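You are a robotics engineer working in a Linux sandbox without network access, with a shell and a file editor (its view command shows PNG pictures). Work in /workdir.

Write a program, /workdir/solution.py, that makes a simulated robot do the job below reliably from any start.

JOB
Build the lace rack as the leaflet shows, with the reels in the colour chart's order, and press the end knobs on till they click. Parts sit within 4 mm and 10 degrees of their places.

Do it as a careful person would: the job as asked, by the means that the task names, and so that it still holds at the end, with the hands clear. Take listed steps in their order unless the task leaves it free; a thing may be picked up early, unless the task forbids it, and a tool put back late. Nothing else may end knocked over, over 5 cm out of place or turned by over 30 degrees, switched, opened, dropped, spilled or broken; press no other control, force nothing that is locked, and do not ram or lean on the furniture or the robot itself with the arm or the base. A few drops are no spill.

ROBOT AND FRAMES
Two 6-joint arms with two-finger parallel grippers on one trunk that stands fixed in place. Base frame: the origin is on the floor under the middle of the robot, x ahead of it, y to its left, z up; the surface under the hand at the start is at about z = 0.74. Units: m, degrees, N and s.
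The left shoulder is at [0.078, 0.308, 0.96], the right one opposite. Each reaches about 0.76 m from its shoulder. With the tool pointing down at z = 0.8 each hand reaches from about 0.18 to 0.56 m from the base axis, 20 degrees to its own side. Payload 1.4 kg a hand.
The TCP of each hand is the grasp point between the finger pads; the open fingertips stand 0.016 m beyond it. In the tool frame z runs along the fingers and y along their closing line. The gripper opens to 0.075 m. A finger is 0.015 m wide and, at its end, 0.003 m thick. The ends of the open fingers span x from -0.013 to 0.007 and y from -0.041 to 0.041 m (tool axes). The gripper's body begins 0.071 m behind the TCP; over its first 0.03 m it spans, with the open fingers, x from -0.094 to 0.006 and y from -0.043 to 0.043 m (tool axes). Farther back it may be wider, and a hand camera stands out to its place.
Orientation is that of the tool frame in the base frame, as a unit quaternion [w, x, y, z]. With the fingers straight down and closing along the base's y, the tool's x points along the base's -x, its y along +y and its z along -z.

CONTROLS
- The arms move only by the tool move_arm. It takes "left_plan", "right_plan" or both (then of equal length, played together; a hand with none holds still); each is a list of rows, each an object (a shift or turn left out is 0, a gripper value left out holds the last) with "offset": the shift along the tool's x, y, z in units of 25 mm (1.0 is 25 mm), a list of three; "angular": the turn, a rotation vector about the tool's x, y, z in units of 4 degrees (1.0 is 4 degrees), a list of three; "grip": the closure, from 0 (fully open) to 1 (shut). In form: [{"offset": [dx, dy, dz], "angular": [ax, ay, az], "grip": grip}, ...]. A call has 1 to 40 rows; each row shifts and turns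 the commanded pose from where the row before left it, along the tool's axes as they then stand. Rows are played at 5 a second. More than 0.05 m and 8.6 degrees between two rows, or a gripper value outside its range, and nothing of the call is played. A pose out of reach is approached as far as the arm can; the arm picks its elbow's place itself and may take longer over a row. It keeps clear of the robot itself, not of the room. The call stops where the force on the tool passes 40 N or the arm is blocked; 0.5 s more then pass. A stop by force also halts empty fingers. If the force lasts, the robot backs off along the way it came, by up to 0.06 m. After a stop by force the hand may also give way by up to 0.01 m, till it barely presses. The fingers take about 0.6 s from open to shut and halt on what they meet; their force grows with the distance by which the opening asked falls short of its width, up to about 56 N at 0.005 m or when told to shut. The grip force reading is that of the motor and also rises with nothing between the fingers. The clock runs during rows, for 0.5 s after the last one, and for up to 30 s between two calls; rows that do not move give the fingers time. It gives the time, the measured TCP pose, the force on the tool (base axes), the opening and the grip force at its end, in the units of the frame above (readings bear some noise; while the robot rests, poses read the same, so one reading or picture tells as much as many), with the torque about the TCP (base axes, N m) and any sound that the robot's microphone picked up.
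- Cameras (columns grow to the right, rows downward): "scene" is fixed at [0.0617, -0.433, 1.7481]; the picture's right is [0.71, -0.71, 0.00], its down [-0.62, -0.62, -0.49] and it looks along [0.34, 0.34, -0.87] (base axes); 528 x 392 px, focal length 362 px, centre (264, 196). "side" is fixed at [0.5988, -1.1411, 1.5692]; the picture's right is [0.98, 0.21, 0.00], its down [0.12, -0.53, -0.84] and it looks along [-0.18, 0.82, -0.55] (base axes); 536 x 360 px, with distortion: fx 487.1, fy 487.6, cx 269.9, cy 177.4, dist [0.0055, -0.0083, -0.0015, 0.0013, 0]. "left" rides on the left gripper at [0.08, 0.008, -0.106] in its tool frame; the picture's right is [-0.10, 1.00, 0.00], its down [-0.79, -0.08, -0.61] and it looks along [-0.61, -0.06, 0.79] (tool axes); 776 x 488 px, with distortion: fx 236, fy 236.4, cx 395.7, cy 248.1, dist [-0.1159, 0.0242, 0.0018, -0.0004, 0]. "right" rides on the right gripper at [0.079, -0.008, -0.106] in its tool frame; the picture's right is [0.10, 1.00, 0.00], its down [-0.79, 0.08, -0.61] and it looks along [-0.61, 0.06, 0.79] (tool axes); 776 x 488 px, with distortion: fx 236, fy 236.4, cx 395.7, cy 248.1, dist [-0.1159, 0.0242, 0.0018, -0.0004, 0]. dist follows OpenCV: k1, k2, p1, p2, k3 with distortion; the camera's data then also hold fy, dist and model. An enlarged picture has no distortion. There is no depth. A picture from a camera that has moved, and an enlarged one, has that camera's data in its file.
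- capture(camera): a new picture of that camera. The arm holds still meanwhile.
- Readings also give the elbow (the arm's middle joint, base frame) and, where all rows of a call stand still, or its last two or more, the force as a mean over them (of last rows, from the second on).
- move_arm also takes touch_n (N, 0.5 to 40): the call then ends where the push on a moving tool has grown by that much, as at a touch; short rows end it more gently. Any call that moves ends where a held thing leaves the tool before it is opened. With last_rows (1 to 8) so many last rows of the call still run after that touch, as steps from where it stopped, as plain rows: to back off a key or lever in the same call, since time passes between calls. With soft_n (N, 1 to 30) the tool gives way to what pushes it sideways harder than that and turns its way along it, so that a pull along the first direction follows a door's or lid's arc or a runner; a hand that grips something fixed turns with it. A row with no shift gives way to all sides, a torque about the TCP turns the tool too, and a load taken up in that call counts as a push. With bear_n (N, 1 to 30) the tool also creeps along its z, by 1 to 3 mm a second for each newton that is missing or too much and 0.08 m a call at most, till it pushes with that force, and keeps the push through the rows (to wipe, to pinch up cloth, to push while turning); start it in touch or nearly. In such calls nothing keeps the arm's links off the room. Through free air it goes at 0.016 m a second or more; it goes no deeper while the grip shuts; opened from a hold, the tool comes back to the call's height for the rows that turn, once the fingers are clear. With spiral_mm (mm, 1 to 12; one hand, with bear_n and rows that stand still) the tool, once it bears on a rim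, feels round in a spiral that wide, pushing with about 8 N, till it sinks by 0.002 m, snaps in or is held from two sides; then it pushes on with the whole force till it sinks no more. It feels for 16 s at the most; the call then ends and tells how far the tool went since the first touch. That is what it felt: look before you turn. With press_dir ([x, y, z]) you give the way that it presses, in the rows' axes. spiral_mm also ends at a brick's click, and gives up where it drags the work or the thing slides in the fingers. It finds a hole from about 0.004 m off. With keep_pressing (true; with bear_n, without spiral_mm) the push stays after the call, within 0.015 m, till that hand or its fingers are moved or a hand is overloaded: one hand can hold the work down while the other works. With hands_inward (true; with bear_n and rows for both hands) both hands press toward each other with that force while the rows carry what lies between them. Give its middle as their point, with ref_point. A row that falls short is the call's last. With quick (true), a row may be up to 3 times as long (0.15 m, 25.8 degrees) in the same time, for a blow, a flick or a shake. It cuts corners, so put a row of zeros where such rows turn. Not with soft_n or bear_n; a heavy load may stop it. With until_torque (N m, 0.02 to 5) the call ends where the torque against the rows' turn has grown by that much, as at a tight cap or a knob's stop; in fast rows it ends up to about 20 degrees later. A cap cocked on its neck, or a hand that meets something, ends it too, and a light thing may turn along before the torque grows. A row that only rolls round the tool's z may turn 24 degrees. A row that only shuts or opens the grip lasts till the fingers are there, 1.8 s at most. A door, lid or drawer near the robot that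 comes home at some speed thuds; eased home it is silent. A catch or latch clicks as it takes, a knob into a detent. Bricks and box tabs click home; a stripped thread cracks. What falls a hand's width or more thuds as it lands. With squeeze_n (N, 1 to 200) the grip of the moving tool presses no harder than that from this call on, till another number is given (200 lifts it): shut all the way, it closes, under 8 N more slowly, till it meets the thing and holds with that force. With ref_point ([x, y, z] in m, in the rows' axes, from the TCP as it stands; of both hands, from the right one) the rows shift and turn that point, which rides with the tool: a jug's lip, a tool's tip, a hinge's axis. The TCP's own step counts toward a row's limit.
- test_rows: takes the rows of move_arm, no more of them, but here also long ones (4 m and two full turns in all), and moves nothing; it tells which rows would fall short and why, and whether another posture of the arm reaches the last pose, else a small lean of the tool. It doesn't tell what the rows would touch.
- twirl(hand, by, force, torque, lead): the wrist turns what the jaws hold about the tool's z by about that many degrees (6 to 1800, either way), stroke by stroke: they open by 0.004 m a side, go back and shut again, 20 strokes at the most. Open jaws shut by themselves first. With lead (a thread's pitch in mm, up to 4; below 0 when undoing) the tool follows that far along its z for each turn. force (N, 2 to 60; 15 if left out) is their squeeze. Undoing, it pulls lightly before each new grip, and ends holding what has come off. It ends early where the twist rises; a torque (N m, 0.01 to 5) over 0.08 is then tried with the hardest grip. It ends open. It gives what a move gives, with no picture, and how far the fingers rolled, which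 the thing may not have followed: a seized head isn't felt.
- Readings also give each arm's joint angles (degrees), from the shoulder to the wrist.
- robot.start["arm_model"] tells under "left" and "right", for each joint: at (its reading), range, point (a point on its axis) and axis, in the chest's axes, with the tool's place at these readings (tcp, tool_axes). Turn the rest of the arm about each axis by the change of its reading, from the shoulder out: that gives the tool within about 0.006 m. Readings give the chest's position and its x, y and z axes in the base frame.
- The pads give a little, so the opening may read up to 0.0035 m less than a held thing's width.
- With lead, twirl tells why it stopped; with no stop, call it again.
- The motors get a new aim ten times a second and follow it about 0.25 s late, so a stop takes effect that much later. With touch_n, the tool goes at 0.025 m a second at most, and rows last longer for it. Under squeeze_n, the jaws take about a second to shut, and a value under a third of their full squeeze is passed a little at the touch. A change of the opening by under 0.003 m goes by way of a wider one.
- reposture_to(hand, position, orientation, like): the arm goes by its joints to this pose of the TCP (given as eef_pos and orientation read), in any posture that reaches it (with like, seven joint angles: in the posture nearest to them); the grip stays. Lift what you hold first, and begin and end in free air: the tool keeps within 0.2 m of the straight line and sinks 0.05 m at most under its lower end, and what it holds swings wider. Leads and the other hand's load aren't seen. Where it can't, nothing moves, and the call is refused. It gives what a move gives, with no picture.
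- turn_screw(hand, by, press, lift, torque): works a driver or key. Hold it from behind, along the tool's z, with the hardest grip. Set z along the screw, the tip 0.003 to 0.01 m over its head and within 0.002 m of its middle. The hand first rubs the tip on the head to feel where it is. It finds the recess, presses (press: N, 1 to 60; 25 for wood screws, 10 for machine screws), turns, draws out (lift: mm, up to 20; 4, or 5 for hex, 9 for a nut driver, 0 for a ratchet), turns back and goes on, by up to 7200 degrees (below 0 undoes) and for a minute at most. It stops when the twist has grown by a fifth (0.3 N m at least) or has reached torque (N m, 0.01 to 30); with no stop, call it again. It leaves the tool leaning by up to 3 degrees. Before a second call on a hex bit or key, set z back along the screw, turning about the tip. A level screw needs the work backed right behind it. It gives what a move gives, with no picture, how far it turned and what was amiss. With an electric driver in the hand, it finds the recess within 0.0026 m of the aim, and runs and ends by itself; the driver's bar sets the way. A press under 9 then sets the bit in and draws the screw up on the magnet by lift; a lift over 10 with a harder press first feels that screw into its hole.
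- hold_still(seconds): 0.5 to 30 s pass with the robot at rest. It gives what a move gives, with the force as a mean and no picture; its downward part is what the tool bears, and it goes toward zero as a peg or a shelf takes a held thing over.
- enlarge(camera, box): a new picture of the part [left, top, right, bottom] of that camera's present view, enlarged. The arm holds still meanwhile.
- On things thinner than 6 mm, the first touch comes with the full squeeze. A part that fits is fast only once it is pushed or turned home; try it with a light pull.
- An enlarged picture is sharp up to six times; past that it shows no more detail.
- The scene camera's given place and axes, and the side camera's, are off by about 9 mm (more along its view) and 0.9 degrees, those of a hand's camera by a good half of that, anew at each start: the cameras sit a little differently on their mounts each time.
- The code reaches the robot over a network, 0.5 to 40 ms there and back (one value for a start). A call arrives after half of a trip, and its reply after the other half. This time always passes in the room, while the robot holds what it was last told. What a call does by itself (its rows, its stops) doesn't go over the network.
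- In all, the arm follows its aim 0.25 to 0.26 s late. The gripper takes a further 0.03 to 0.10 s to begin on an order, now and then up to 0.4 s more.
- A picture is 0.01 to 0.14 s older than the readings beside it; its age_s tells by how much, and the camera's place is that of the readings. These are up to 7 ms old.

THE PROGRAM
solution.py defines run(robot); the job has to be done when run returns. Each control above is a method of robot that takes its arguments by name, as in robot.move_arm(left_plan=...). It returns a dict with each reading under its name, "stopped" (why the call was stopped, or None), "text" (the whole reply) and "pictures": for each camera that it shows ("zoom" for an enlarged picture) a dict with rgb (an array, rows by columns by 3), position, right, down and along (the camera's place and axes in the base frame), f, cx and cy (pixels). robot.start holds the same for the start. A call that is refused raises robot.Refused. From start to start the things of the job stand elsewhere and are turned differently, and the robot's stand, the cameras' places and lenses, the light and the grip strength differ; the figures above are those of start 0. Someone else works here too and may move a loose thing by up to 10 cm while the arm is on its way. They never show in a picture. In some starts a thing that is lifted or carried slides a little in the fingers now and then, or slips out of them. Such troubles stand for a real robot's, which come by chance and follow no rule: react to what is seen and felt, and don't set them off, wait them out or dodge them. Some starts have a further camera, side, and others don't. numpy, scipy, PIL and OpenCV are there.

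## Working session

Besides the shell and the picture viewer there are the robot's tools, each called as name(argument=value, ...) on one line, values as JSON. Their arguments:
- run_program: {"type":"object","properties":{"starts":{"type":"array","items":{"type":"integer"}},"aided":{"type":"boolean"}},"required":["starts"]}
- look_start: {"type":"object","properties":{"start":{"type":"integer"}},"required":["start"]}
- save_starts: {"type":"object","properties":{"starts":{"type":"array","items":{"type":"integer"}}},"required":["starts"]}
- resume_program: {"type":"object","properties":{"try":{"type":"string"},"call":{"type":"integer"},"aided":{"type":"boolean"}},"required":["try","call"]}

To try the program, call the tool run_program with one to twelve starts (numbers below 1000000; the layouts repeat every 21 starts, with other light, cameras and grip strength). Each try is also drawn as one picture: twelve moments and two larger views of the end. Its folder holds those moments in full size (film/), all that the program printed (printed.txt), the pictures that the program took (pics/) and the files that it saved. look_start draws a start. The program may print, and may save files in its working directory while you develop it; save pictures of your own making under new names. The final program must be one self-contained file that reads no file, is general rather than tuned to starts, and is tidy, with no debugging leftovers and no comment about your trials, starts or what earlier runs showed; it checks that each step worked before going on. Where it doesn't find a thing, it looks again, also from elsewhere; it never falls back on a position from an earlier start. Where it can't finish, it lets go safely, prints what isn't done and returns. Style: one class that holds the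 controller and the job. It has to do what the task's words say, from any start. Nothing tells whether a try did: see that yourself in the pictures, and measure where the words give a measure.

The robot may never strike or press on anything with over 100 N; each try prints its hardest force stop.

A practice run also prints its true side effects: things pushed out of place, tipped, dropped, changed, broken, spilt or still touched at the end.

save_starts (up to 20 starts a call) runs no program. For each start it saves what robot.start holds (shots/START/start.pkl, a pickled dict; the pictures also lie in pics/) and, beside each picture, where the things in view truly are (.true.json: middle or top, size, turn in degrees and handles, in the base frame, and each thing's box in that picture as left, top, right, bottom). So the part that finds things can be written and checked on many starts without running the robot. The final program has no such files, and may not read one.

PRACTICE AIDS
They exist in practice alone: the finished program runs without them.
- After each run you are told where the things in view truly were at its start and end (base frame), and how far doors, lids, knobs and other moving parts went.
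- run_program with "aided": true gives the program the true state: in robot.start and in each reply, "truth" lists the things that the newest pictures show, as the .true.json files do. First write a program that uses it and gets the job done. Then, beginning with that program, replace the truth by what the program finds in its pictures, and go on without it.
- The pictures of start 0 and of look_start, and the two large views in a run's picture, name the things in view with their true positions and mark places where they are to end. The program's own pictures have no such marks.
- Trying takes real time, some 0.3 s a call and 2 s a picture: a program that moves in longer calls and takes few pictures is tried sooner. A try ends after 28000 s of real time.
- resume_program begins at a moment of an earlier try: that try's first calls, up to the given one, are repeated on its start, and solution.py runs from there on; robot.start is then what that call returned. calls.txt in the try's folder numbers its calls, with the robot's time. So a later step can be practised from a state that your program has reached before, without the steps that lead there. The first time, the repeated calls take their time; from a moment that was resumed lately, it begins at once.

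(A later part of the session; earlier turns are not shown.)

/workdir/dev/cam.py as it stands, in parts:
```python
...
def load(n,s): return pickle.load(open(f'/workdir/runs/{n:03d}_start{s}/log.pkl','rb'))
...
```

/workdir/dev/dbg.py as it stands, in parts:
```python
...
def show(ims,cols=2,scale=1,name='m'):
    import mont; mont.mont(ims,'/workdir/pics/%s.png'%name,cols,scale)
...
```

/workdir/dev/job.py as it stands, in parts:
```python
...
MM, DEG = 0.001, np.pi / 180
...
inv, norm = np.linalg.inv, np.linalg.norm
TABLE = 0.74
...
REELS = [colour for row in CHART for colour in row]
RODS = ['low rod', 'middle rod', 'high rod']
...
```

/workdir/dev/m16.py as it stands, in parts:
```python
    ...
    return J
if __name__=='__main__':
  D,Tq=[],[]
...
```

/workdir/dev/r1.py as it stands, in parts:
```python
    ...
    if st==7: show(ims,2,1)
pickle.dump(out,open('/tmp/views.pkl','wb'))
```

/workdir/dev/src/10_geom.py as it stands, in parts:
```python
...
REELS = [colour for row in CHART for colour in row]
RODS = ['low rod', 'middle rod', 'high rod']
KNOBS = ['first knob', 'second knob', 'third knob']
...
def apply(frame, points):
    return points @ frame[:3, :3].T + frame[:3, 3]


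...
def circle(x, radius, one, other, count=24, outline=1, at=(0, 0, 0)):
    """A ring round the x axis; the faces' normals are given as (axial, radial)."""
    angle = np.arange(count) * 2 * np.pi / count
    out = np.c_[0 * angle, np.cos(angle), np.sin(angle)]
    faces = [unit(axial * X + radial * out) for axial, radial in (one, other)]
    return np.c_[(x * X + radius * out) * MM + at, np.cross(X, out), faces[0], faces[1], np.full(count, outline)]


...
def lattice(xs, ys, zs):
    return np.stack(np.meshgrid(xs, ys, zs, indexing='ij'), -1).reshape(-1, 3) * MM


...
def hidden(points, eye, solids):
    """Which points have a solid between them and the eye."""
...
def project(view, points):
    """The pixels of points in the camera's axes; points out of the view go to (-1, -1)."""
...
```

View /workdir/pics/m.png

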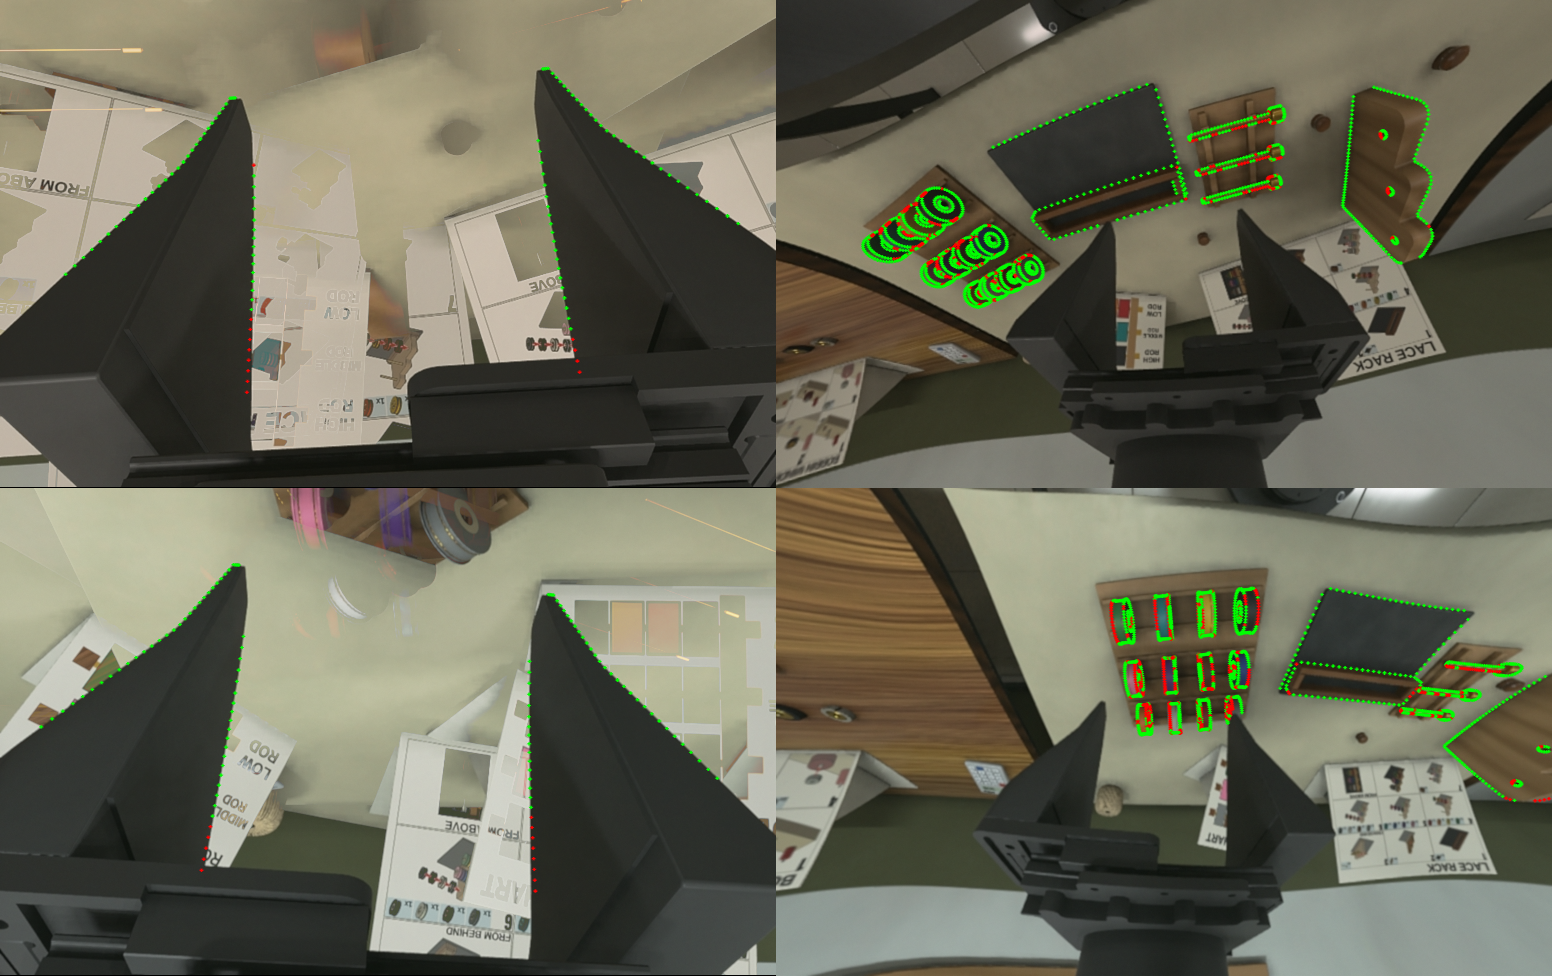

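```bash
cd /workdir/dev; cat > r2.py <<'E'
from dbg import *
V=pickle.load(open('/tmp/views.pkl','rb'))
def rect(v,C,T,xr,yr,z,res=0.5):
    xs,ys=np.arange(*xr,res),np.arange(yr[1],yr[0],-res); P=np.stack(np.meshgrid(xs,ys,[z]),-1)[:,:,0]*MM
    uv=project(v,apply(inv(C)@T,P)).astype(np.float32); im=cv2.remap(v.rgb,uv[...,0],uv[...,1],cv2.INTER_CUBIC)
    for x in range(xr[0],xr[1],20):
        cv2.putText(im,str(x),(int((x-xr[0])/res)-8,12),0,0.35,(255,0,255))
        for y in range(yr[0],yr[1],20): cv2.circle(im,(int((x-xr[0])/res),int((yr[1]-y)/res)),1,(0,255,255),-1)
    for y in range(yr[0],yr[1],20): cv2.putText(im,str(y),(0,int((yr[1]-y)/res)+4),0,0.35,(255,0,255))
    return im
if __name__=='__main__':
    v,C,_,T=V[1][5]; F=T['blue'].copy(); F[:3,3]=np.mean([T[k][:3,3] for k in REELS],0); F[2,3]=TABLE; a=rect(v,C,F,(-140,140),(-160,160),6)
    v,C,_,T=V[1][2]; F=T['middle rod'].copy(); F[2,3]=TABLE; b=rect(v,C,F,(-100,100),(-120,120),6,0.4)
    show([a,b],2)
E
python3 r2.py; python3 - <<'E'
import sys; sys.path.insert(0,'/workdir/dev')
from dbg import *
V=pickle.load(open('/tmp/views.pkl','rb')); S={}
pts={'slate':('base',lattice((0,30,60),(-90,-30,30,90),[12])),'frame':('base',lattice((-68,-27),(-90,-30,30,90),[34])),'wood':('upright',lattice([0],(-90,-30,30,90),(20,50,80)))}
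for r in RODS: pts[r]=(r,lattice(np.linspace(-58,55,10),[0],[0]))
for r in REELS: pts[r]=(r,np.array([[0,-12,23],[0,0,26],[0,12,23]])*MM)
for st in V:
  for k,(v,C,so,T) in enumerate(V[st]):
    im=np.log(v.rgb+4.); get=lambda P:(lambda uv:im[np.round(uv[uv[:,0]>0,1]).astype(int),np.round(uv[uv[:,0]>0,0]).astype(int)])(project(v,P))
    P=apply(inv(C),lattice(np.linspace(250,560,16),np.linspace(-450,550,40),[740.5])); P=P[~hidden(P,np.zeros(3),so)]; c=get(P); c=c[c.sum(1)>np.percentile(c.sum(1),40)]; tab=np.median(c,0)
    S.setdefault('table abs',[]).append(tab[None]); S.setdefault('table',[]).append(c-tab)
    for n,(o,p) in pts.items():
        if o in REELS and k!=5: continue
        P=apply(inv(C)@T[o],p); P=P[~hidden(P,np.zeros(3),so[:14])]; S.setdefault('brass' if o in RODS else n,[]).append(get(P)-tab)
for n,c in S.items():
    c=np.vstack(c); f=np.c_[c[:,0]-c[:,1],c[:,2]-c[:,1],c.mean(1)]; q=np.percentile(f,[50,12,88],axis=0); print('%-9s'%n,len(c),' '.join('%5.2f (%5.2f %5.2f)'%tuple(q[:,i]) for i in range(3)))
E
```

```text
table abs 48  0.03 (-0.03  0.06) -0.23 (-0.26 -0.16)  5.10 ( 4.92  5.21)
table     9603  0.00 (-0.01  0.01)  0.00 (-0.01  0.01)  0.00 (-0.09  0.07)
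slate     498 -0.07 (-0.09 -0.04)  0.12 ( 0.08  0.15) -1.00 (-1.12 -0.88)
frame     324  0.24 ( 0.20  0.27) -0.15 (-0.20 -0.09) -0.72 (-0.88 -0.64)
wood      361  0.19 ( 0.16  0.21) -0.20 (-0.24 -0.15) -0.68 (-0.87 -0.48)
brass     1047  0.16 ( 0.08  0.20) -0.42 (-0.57 -0.23) -0.40 (-0.67 -0.04)
red       15  0.74 ( 0.26  0.95)  0.05 (-0.02  0.14) -0.80 (-0.87 -0.43)
orange    21  0.50 ( 0.21  0.59) -0.34 (-0.56 -0.15) -0.42 (-0.51 -0.19)
yellow    24  0.13 ( 0.09  0.15) -0.83 (-0.95 -0.41) -0.38 (-0.59 -0.17)
green     24 -0.48 (-0.62 -0.33) -0.22 (-0.33 -0.17) -0.80 (-0.98 -0.46)
teal      24 -0.67 (-0.90 -0.30)  0.15 ( 0.05  0.18) -0.67 (-0.83 -0.45)
blue      24 -0.27 (-0.35 -0.01)  0.60 ( 0.19  0.68) -0.75 (-0.87 -0.42)
purple    21  0.25 ( 0.20  0.30)  0.62 ( 0.14  0.74) -0.74 (-0.87 -0.60)
pink      24  0.44 ( 0.38  0.50)  0.31 ( 0.19  0.35) -0.30 (-0.50 -0.07)
black     24 -0.04 (-0.08 -0.01)  0.06 ( 0.01  0.15) -1.06 (-1.27 -0.68)
white     18 -0.02 (-0.02  0.00)  0.09 ( 0.06  0.14)  0.11 (-0.02  0.26)
brown     21  0.24 ( 0.18  0.29) -0.13 (-0.21 -0.06) -0.95 (-1.06 -0.76)
grey      14 -0.03 (-0.05  0.00)  0.09 (-0.00  0.13) -0.29 (-0.42 -0.08)
```

View /workdir/pics/m.png

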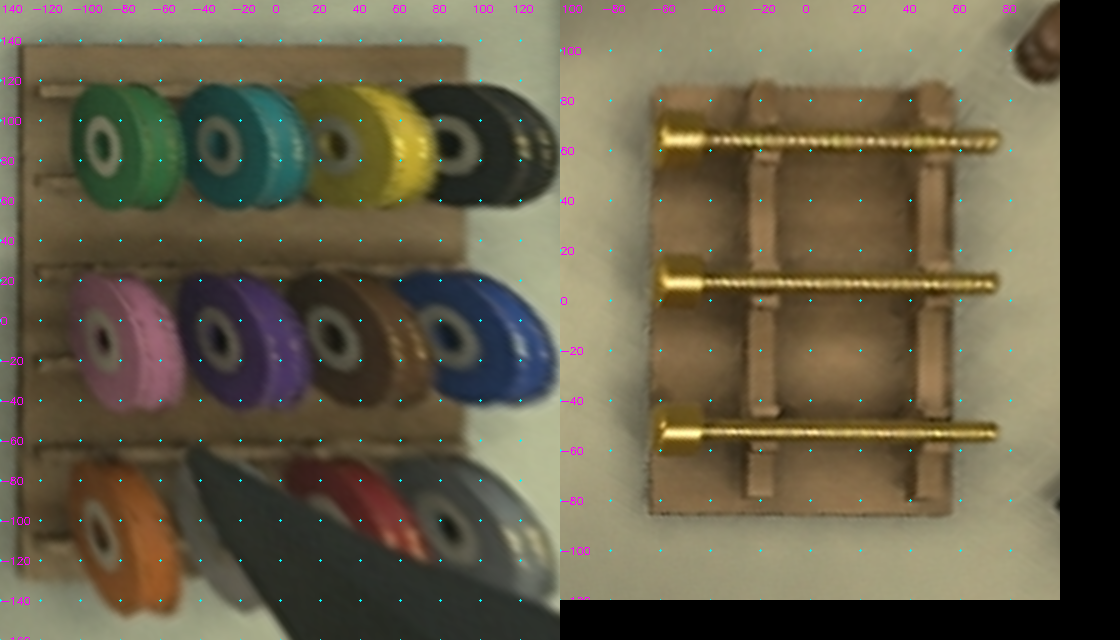

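```bash
cd /workdir; ls dev dev/src; wc -l dev/src/*.py
```

```text
dev:
__pycache__
build.py
cam.py
dbg.py
edge.py
job.py
kin.py
kin2.py
lib0.py
lib1.py
m1.py
m10.py
m11.py
m12.py
m13.py
m14.py
m15.py
m16.py
m17.py
m18.py
m2.py
m3.py
m4.py
m5.py
m6.py
m7.py
m8.py
m9.py
mods.py
mont.py
r1.py
r2.py
src

dev/src:
10_geom.py
20_belief.py
30_motion.py
  411 dev/src/10_geom.py
  180 dev/src/20_belief.py
  114 dev/src/30_motion.py
  705 total
```

```bash
cd /workdir; cat dev/src/10_geom.py
```

```text
"""Builds the lace rack with two soft arms and their hand cameras.

One Kalman filter holds the errors of the arms and cameras and the pose of every part. Parts are found
by colour and measured by fitting their edges. Each part is measured against its place, in one picture,
just before it goes in, and is looked at again afterwards.

The rack's own axes: x runs along the rods to their tips, y toward the high step, z up.
"""
from types import SimpleNamespace

import cv2
import numpy as np
from scipy.optimize import linear_sum_assignment
from scipy.sparse import coo_matrix
from scipy.sparse.csgraph import dijkstra
from scipy.spatial import ConvexHull

MM, DEG = 0.001, np.pi / 180
X, Y, Z = np.eye(3)
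inv, norm = np.linalg.inv, np.linalg.norm
TABLE = 0.74

# The rack, as the leaflet and the colour chart show it: rods from low to high, reels from the upright out.
CHART = (('red', 'orange', 'yellow', 'green'), ('teal', 'blue', 'purple', 'pink'), ('black', 'white', 'brown', 'grey'))
REELS = [colour for row in CHART for colour in row]
RODS = ['low rod', 'middle rod', 'high rod']
KNOBS = ['first knob', 'second knob', 'third knob']
PLATE, WALL, SLOT = 12 * MM, 34 * MM, -47.7 * MM
HOLES = np.array([[0, -75, 68], [0, 0, 103], [0, 75, 138]]) * MM
BOARD_HALF, ROD_HALF, HEAD, REEL_HALF, KNOB_HALF = np.array([14, 65.5, 15, 8.5, 13.5]) * MM

# The arms: each joint's axis and the link that follows it, its range, stiffness and lag from friction.
SIDE = {'left': 1, 'right': -1}
AXES = (Z, Y, Y, Y, X, Z)
LINKS = np.array([[20, 0, 0], [0, 0, 264], [-60, 0, 245], [0, 0, 74], [0, 0, 166.3], [44, 0, 0]]) * MM
LOWEST, HIGHEST = np.array([[-100, -60, 24, -84, -84, -114], [100, 110, 160, 84, 84, 114]]) * DEG
STIFFNESS = np.array([80, 80, 80, 10, 10, 10.])
LAG = np.array([0.28, 0.72, 0.5, 0.42, 0.45, 0.31]) * DEG
OPEN = 75 * MM


class Trouble(Exception):
    """A step did not work."""


# ---------------------------------------------------------------- poses and kinematics

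def unit(v):
    return v / np.maximum(norm(v, axis=-1, keepdims=True), 1e-12)


def pose(place=(0, 0, 0), turn=(0, 0, 0)):
    """The 4 x 4 pose with this place and this rotation vector or matrix."""
    turn = np.asarray(turn, float)
    out = np.eye(4)
    out[:3, :3] = turn if turn.ndim == 2 else cv2.Rodrigues(turn)[0]
    out[:3, 3] = place
    return out


def spin(axis, degrees):
    return pose(turn=axis * degrees * DEG)


def nudge(step):
    return pose(step[:3], step[3:])


def gap(a, b):
    """The shift and turn, in a's axes, that take pose a to pose b."""
    step = inv(a) @ b
    return np.r_[step[:3, 3], cv2.Rodrigues(step[:3, :3])[0].ravel()]


def apply(frame, points):
    return points @ frame[:3, :3].T + frame[:3, 3]


def skew(v):
    return np.array([[0, -v[2], v[1]], [v[2], 0, -v[0]], [-v[1], v[0], 0]])


def seen_from(child):
    """The matrix that turns a small motion of a frame into that of a child fixed in it."""
    back = child[:3, :3].T
    out = np.zeros((6, 6))
    out[:3, :3] = out[3:, 3:] = back
    out[:3, 3:] = -back @ skew(child[:3, 3])
    return out


def heading(frame):
    """The direction of a frame's x axis on the table, in degrees."""
    return np.arctan2(frame[1, 0], frame[0, 0]) / DEG


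def downward(place, yaw=0, tilt=0):
    """The tool pointing down, and by tilt toward the direction yaw, with its camera trailing."""
    return pose(place) @ spin(Z, yaw) @ spin(Y, 180 - tilt)


def spread(shift, turn):
    """Standard deviations of a pose, given in mm and degrees."""
    return np.r_[np.broadcast_to(shift, 3) * MM, np.broadcast_to(turn, 3) * DEG]


def forward(hand, joints):
    """The tool's pose, and how it moves in its own axes with each joint."""
    turn, place = np.eye(3), np.array([0.06, 0.3 * SIDE[hand], 0.96])
    axes, pivots = np.zeros((2, 6, 3))
    for i in range(6):
        axes[i], pivots[i] = turn @ AXES[i], place
        turn = turn @ cv2.Rodrigues(AXES[i] * joints[i])[0]
        place = place + turn @ LINKS[i]
    return pose(place, turn), np.c_[np.cross(axes, place - pivots) @ turn, axes @ turn].T


def inverse(hand, tool):
    """The joint angles for a tool pose; the elbow comes out straight where the pose is too far."""
    x, y, z = apply(tool, -LINKS[4] - LINKS[5]) - [0.06, 0.3 * SIDE[hand], 0.96]
    azimuth = np.arctan2(y, x)
    turn = cv2.Rodrigues(-Z * azimuth)[0] @ tool[:3, :3]
    pitch = np.arctan2(-turn[0, 2], -turn[2, 2]) + np.pi
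    out, up = np.hypot(x, y) - LINKS[0, 0] - LINKS[3, 2] * np.sin(pitch), z - LINKS[3, 2] * np.cos(pitch)
    upper, fore = norm(LINKS[1]), norm(LINKS[2])
    bend = np.arccos(np.clip((out ** 2 + up ** 2 - upper ** 2 - fore ** 2) / (2 * upper * fore), -1, 1))
    shoulder = np.arctan2(out, up) - np.arctan2(fore * np.sin(bend), upper + fore * np.cos(bend))
    elbow = bend + np.arctan2(-LINKS[2, 0], LINKS[2, 2])
    return np.array([azimuth, shoulder, elbow, pitch - shoulder - elbow,
                     -np.arcsin(np.clip(turn[1, 2], -1, 1)), np.arctan2(turn[1, 0], turn[1, 1])])


def leeway(joints):
    """The degrees left to the nearest end of a joint's range."""
    return np.minimum(joints - LOWEST, HIGHEST - joints).min() / DEG


def eased(count):
    """Fractions of a way that start and end gently."""
    return np.sin(np.arange(1, count + 1) / count * np.pi / 2) ** 2


# ---------------------------------------------------------------- shapes (sizes in mm)
# An edge sample is a row: place, tangent, the normals of its two faces, and 1 if it only shows as an outline.
# A solid is a convex body, given by its planes.

def straight(a, b, one, other, count, outline=1):
    a, b = np.asarray(a, float), np.asarray(b, float)
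    along = (np.arange(count)[:, None] + 0.5) / count
    return np.c_[(a + along * (b - a)) * MM, np.tile(np.r_[unit(b - a), unit(one), unit(other), outline], (count, 1))]


def circle(x, radius, one, other, count=24, outline=1, at=(0, 0, 0)):
    """A ring round the x axis; the faces' normals are given as (axial, radial)."""
    angle = np.arange(count) * 2 * np.pi / count
    out = np.c_[0 * angle, np.cos(angle), np.sin(angle)]
    faces = [unit(axial * X + radial * out) for axial, radial in (one, other)]
    return np.c_[(x * X + radius * out) * MM + at, np.cross(X, out), faces[0], faces[1], np.full(count, outline)]


def flanks(start, end, radius, count, eye):
    """The two outlines of a cylinder round the x axis."""
    distance = max(np.hypot(eye[1], eye[2]) / MM, 1e-6)
    angles = np.arctan2(eye[2], eye[1]) + np.array([1, -1]) * np.arccos(min(radius / distance, 1))
    rows = []
    for angle in angles:
        out = np.array([0, np.cos(angle), np.sin(angle)])
        face = unit(eye) if distance > 1.2 * radius else -unit(eye)
        rows.append(straight(start * X + radius * out, end * X + radius * out, face, face, count, 0))
    return np.vstack(rows)


def solid(points):
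    planes = np.unique(ConvexHull(np.asarray(points) * MM).equations.round(5), axis=0)
    return np.resize(planes, (18, 4))


def box(xs, ys, zs):
    return solid([(x, y, z) for x in xs for y in ys for z in zs])


def drum(start, end, radius):
    angles = np.arange(12) * np.pi / 6
    return solid([(x, radius * np.cos(a), radius * np.sin(a)) for x in (start, end) for a in angles])


def lattice(xs, ys, zs):
    return np.stack(np.meshgrid(xs, ys, zs, indexing='ij'), -1).reshape(-1, 3) * MM


def hoops(xs, radius, count=8):
    return np.vstack([circle(x, radius, (1, 0), (1, 0), count)[:, :3] for x in xs])


def shape(edges, solids, skin, cylinders=(), weight=0.0, middle=(0, 0, 0)):
    """A part's model: edge samples, solids, points on its skin, cylinders, weight in N, centre of mass."""
    return SimpleNamespace(edges=np.vstack(edges), solids=np.array(solids), skin=skin, cylinders=cylinders,
                           weight=weight, middle=np.array(middle) * MM)


def base_shape():
    slot, edges, solids = SLOT / MM, [], [box((-92.5, 92.5), (-128, 128), (0, 12))]
    for side in (1, -1):
        for out, along, half, length, count in ((side * X, Y, 92.5, 124, 24), (side * Y, X, 128, 88, 18)):
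            for inset, z, one, other in ((2, 12, Z, Z + out), (0, 10, Z + out, out), (0, 2, out, out - Z),
                                         (2, 0, out - Z, -Z)):
                mid = out * (half - inset) + z * Z
                edges.append(straight(mid - length * along, mid + length * along, one, other, count))
        out, end = side * X, side * Y
        for half, z, one, other, outline, length in ((26.2, 34, out, Z, 1, 124), (26.2, 12, out, out, 0, 124),
                                                     (14.5, 32, Z - out, -out, 1, 112),
                                                     (16.5, 34, Z, Z - out, 1, 112)):
            x = slot + side * half
            edges.append(straight((x, -length, z), (x, length, z), one, other, 20, outline))
        edges += [straight((slot - 26, side * 125, 34), (slot + 26, side * 125, 34), end, Z, 6),
                  straight((slot - 26, side * 125, 12), (slot + 26, side * 125, 12), end, end, 6, 0),
                  straight((slot - 14, side * 113.5, 32), (slot + 14, side * 113.5, 32), Z - end, -end, 4)]
        edges += [straight((slot + side * 26.2, k * 125, 12), (slot + side * 26.2, k * 125, 34), out, k * Y, 4)
                  for k in (1, -1)]
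        solids += [box((slot + side * 14.5, slot + side * 26.2), (-125, 125), (0, 34)),
                   box((slot - 15, slot + 15), (side * 113.5, side * 125), (0, 34))]
    rim = np.vstack([lattice((-92.5, 92.5), np.linspace(-128, 128, 14), [0]),
                     lattice(np.linspace(-74, 74, 9), (-128, 128), [0])])
    return shape(edges, solids, rim)


def upright_shape():
    def corner(y, z, start):
        return [(y + 20 * np.cos(a), z + 20 * np.sin(a)) for a in np.linspace(start, start - 90, 4) * DEG]

    outline = ([(-112.5, 0)] + corner(-92.5, 78, 180) + [(-37.5, 98)] + corner(-17.5, 113, 180) + [(37.5, 133)]
               + corner(57.5, 148, 180) + corner(92.5, 148, 90) + [(112.5, 0), (-112.5, 0)])
    edges = []
    for side in (1, -1):
        for (y0, z0), (y1, z1) in zip(outline, outline[1:]):
            edges.append(straight((side * 14, y0, z0), (side * 14, y1, z1), side * X, np.array([0, z0 - z1, y1 - y0]),
                                  int(np.hypot(y1 - y0, z1 - z0) / 7) + 1))
        edges += [circle(side * 14, 5.5, (side, 0), (side, 0), 16, 0, hole) for hole in HOLES]
    steps = ([(-112.5, 0), (-37.5, 0), (-37.5, 98)] + corner(-92.5, 78, 180),
             [(-37.5, 0), (37.5, 0), (37.5, 133)] + corner(-17.5, 113, 180),
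             [(37.5, 0), (112.5, 0)] + corner(57.5, 148, 180) + corner(92.5, 148, 90))
    solids = [solid([(x, y, z) for x in (-14, 14) for y, z in step]) for step in steps]
    return shape(edges, solids, lattice((-14, 14), np.linspace(-112.5, 112.5, 12), (0, 45, 90)), (), 4.3, (0, 13, 70))


def rod_shape():
    neck = (HEAD - ROD_HALF) / MM
    edges = [circle(neck, 10, (1, 0), (0, 1)), circle(-63.5, 10, (-1, 1), (0, 1)), circle(-65.5, 8, (-1, 0), (-1, 1)),
             circle(64.5, 4, (0, 1), (1, 1), 20), circle(65.5, 3, (1, 1), (1, 0), 20)]
    return shape(edges, [drum(-65.5, neck, 10), drum(neck, 65.5, 4)],
                 np.vstack([hoops((-65, neck), 10), hoops(np.linspace(-40, 65, 8), 4, 4)]),
                 [(-63, neck, 10, 5), (neck + 2, 64, 4, 24)], 0.9, (-26, 0, 0))


def reel_shape():
    half, edges = REEL_HALF / MM, []
    for side in (1, -1):
        face = (side, 0)
        edges += [circle(side * half, 28, face, (0, 1), 48), circle(side * (half - 1.4), 28, (-side, 0), (0, 1), 48),
                  circle(side * half, 13, face, face, 20, 0), circle(side * half, 6.8, face, (0, -1), 16)]
    return shape(edges, [drum(-half, half, 27.5)], hoops((-half, half), 28, 12), [(1.5 - half, half - 1.5, 26.8, 8)], 0.3)


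def knob_shape():
    half = KNOB_HALF / MM
    edges = [circle(half, 12, (1, 0), (0, 1), 32), circle(5 - half, 12, (-1, 1), (0, 1), 32),
             circle(-half, 7.5, (-1, 0), (-1, 1), 24)]
    return shape(edges, [drum(2 - half, half, 12)], hoops((-half, half), 12), [(6 - half, half, 12, 8)], 0.1)


def finger_shape(width):
    """The fingers' outline as their own camera sees it, with the solids of the whole gripper."""
    edges, solids, skin, face = [], [box((-96, 12), (-62, 62), (-300, -56))], [], X - Z
    inner = ((16, -12, 2), (-11, -30, 6.4), (-38, -47, 18), (-66, -90, 27))
    for side in (1, -1):
        def at(x, y, z):
            return x, side * (width / MM / 2 + y), z

        for a, b, count in (((6, 0.3, 16), (6, 2, 16), 4), ((6, 2, 14.5), (6.2, 6.4, -10.6), 12),
                            ((6.2, 6.4, -10.6), (6, 18.9, -40), 16), ((-12.2, 0, 14), (-23, 0, 0), 6),
                            ((-23, 0, 0), (-32.2, 0, -15), 8), ((-32.2, 0, -15), (-44.3, 0.7, -35), 10)):
            edges.append(straight(at(*a), at(*b), face, face, count, 0))
        for pair in zip(inner, inner[1:]):
            solids.append(solid([at(x, y, z) for z, far, thick in pair for x in (6, far) for y in (0, thick)]))
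        for z in np.linspace(16, -66, 10):
            far, thick = (np.interp(-z, [-row[0] for row in inner], [row[k] for row in inner]) for k in (1, 2))
            skin += [at(x, y, z) for x in np.linspace(6, far, 4) for y in (0, thick)]
    body = lattice(np.linspace(-94, 6, 6), np.linspace(-43, 43, 5), (-71, -101))
    camera = np.vstack([lattice((66, 94), (-20, 0, 20), (-120, -92)), lattice((25, 45), [0], [-104])])
    wrist = hoops((-190, -150, -120), 52, 10)[:, [1, 2, 0]] - LINKS[5]
    return shape(edges, solids, np.vstack([np.array(skin) * MM, body, camera, wrist]))


SHAPES = {'base': base_shape(), 'upright': upright_shape(), **dict.fromkeys(RODS, rod_shape()),
          **dict.fromkeys(REELS, reel_shape()), **dict.fromkeys(KNOBS, knob_shape())}


def moved(solids, frame):
    """The solids of a body that stands at this pose."""
    return solids @ inv(frame)


def distance(points, solids):
    """How far each point lies outside the nearest solid, at the least."""
    return (solids[..., :3] @ points.T + solids[..., 3:]).max(1).min(0)


def hidden(points, eye, solids):
    """Which points have a solid between them and the eye."""
    start = solids[..., :3] @ points.T + solids[..., 3:]
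    rate = (solids[..., :3] @ eye + solids[..., 3])[..., None] - start
    cut = -start / np.where(np.abs(rate) < 1e-12, 1e-12, rate)
    enter, leave = np.where(rate < 0, cut, 0).max(1), np.where(rate < 0, 1, cut).min(1)
    return (np.minimum(leave, 1) > np.maximum(enter, 0)).any(0)


# ---------------------------------------------------------------- pictures

def project(view, points):
    """The pixels of points in the camera's axes; points out of the view go to (-1, -1)."""
    depth = np.maximum(points[..., 2], 0.01)
    x, y = points[..., 0] / depth, points[..., 1] / depth
    k1, k2, p1, p2, k3 = view.dist
    square = np.minimum(x * x + y * y, 6)
    gain = 1 + square * (k1 + square * (k2 + square * k3))
    u = view.fx * (x * gain + 2 * p1 * x * y + p2 * (square + 2 * x * x)) + view.cx
    v = view.fy * (y * gain + 2 * p2 * x * y + p1 * (square + 2 * y * y)) + view.cy
    height, width = view.rgb.shape[:2]
    inside = (points[..., 2] > 0.02) & (square < 5) & (u > 2) & (u < width - 3) & (v > 2) & (v < height - 3)
    return np.where(inside[..., None], np.stack([u, v], -1), -1)


def steps_across(view, pixels, normals, reach):
    """For each pixel the four strongest colour steps along its normal: their offsets and weights."""
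    stride = 2.0 ** max(-1, np.ceil(np.log2(reach / 24)))
    if stride not in view.blurred:
        view.blurred[stride] = cv2.GaussianBlur(np.sqrt(view.rgb.astype(np.float32) + 8), (0, 0), max(0.7, stride))
    offsets = np.arange(-reach - 2 * stride, reach + 2.1 * stride, stride)
    across = pixels[:, None] + offsets[:, None] * normals[:, None]
    profile = 0
    for aside in (-3 * stride, 0, 3 * stride):
        grid = (across + aside * (normals[:, None, ::-1] * [1, -1])).astype(np.float32)
        profile = profile + cv2.remap(view.blurred[stride], grid[..., 0], grid[..., 1], cv2.INTER_LINEAR,
                                      borderMode=cv2.BORDER_REPLICATE) / 3
    slope = norm(profile[:, 4:] - profile[:, :-4], axis=2) / 2
    peaks = np.where((slope[:, 1:-1] > slope[:, :-2]) & (slope[:, 1:-1] >= slope[:, 2:]), slope[:, 1:-1], 0)
    rows, best = np.arange(len(pixels))[:, None], np.argsort(-peaks, 1)[:, :4]
    before, top, after = (slope[rows, best + k] for k in range(3))
    fine = np.clip(0.5 * (before - after) / np.minimum(before - 2 * top + after, -1e-6), -0.5, 0.5)
    strength = peaks[rows, best]
    weights = strength ** 2 / (strength ** 2 + 0.15 ** 2) * np.sqrt(strength / (strength[:, :1] + 1e-6))
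    return offsets[best + 3] + stride * fine, weights


def fit_steps(rates, offsets, weights, centre, start, widths):
    """Robust least squares: rates @ z meets one offset of each row, with z a unit normal about centre."""
    z = start
    for width in widths:
        likely = weights * np.exp(-0.5 * ((offsets - (rates @ z)[:, None]) / width) ** 2)
        share = likely / (likely.sum(1, keepdims=True) + 0.1) / (2 * width) ** 2
        information = rates.T @ (rates * share.sum(1)[:, None])
        z = np.linalg.solve(information + np.eye(6), rates.T @ (share * offsets).sum(1) + centre)
    return SimpleNamespace(z=z, information=information, support=likely.max(1),
                           score=likely.max(1).sum() - 0.5 * np.sum((z - centre) ** 2))


def fit_edges(view, model, placed, prior, solids, rng):
    """Moves a model, placed in the camera's axes with this covariance, onto the picture's edges."""
    root, z, reach = np.linalg.cholesky(prior), np.zeros(6), None
    own = model.solids + [0, 0, 0, 0.7 * MM]
    for _ in range(8):
        frame = placed @ nudge(root @ z)
        eye = inv(frame)[:3, 3]
        edges = np.vstack([model.edges] + [flanks(*cylinder, eye) for cylinder in model.cylinders])
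        sight = eye - edges[:, :3]
        one, other = (edges[:, 6:9] * sight).sum(1) > 0, (edges[:, 9:12] * sight).sum(1) > 0
        edges = edges[(one | other) & ((edges[:, 12] == 0) | (one != other))]
        points = apply(frame, edges[:, :3])
        pixels, ahead = project(view, points), project(view, points + 1e-5 * edges[:, 3:6] @ frame[:3, :3].T)
        shown = (pixels[:, 0] > 0) & (ahead[:, 0] > 0)
        if solids is not None:
            shown &= ~hidden(edges[:, :3], eye, own) & ~hidden(points, np.zeros(3), solids)
        if shown.sum() < 10:
            return None
        edges, points, pixels = edges[shown], points[shown], pixels[shown]
        normals = unit(ahead[shown] - pixels)[:, ::-1] * [1, -1]
        pull = np.stack([((project(view, points + 1e-6 * axis) - pixels) * normals).sum(1) * 1e6
                         for axis in frame[:3, :3].T], 1).clip(-1e5, 1e5)
        rates = np.c_[pull, np.cross(edges[:, :3], pull)] @ root
        finest = max(0.6, 0.15 * MM * view.fx / np.median(points[:, 2]))
        starts = [np.zeros(6)]
        if reach is None:
            reach = np.clip(3 * np.percentile(norm(rates, axis=1), 80), 8 * finest, 90)
            trials = rng.normal(size=(500, 6)) * rng.uniform(0.3, 1.4, (500, 1))
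            offsets, weights = steps_across(view, pixels, normals, reach)
            misses = offsets[::2] - (trials @ rates[::2].T)[..., None]
            starts += list(trials[np.argsort(-(weights[::2] / (1 + (8 * misses / reach) ** 2)).max(2).sum(1))[:6]])
        else:
            offsets, weights = steps_across(view, pixels, normals, reach)
        widths = np.geomspace(max(reach / 5, 1.4 * finest), max(reach / 16, finest), 7)
        fit = max((fit_steps(rates, offsets, weights, -z, start, widths) for start in starts), key=lambda f: f.score)
        z = z + fit.z
        if reach <= 4 * finest:
            break
        reach = max(reach / 2.5, 4 * finest)
    back = inv(root)
    return SimpleNamespace(pose=placed @ nudge(root @ z), information=back.T @ fit.information @ back, pull=back.T @ z,
                           surprise=norm(z), support=fit.support.mean(), count=len(pixels), pixels=pixels,
                           supports=fit.support)
```

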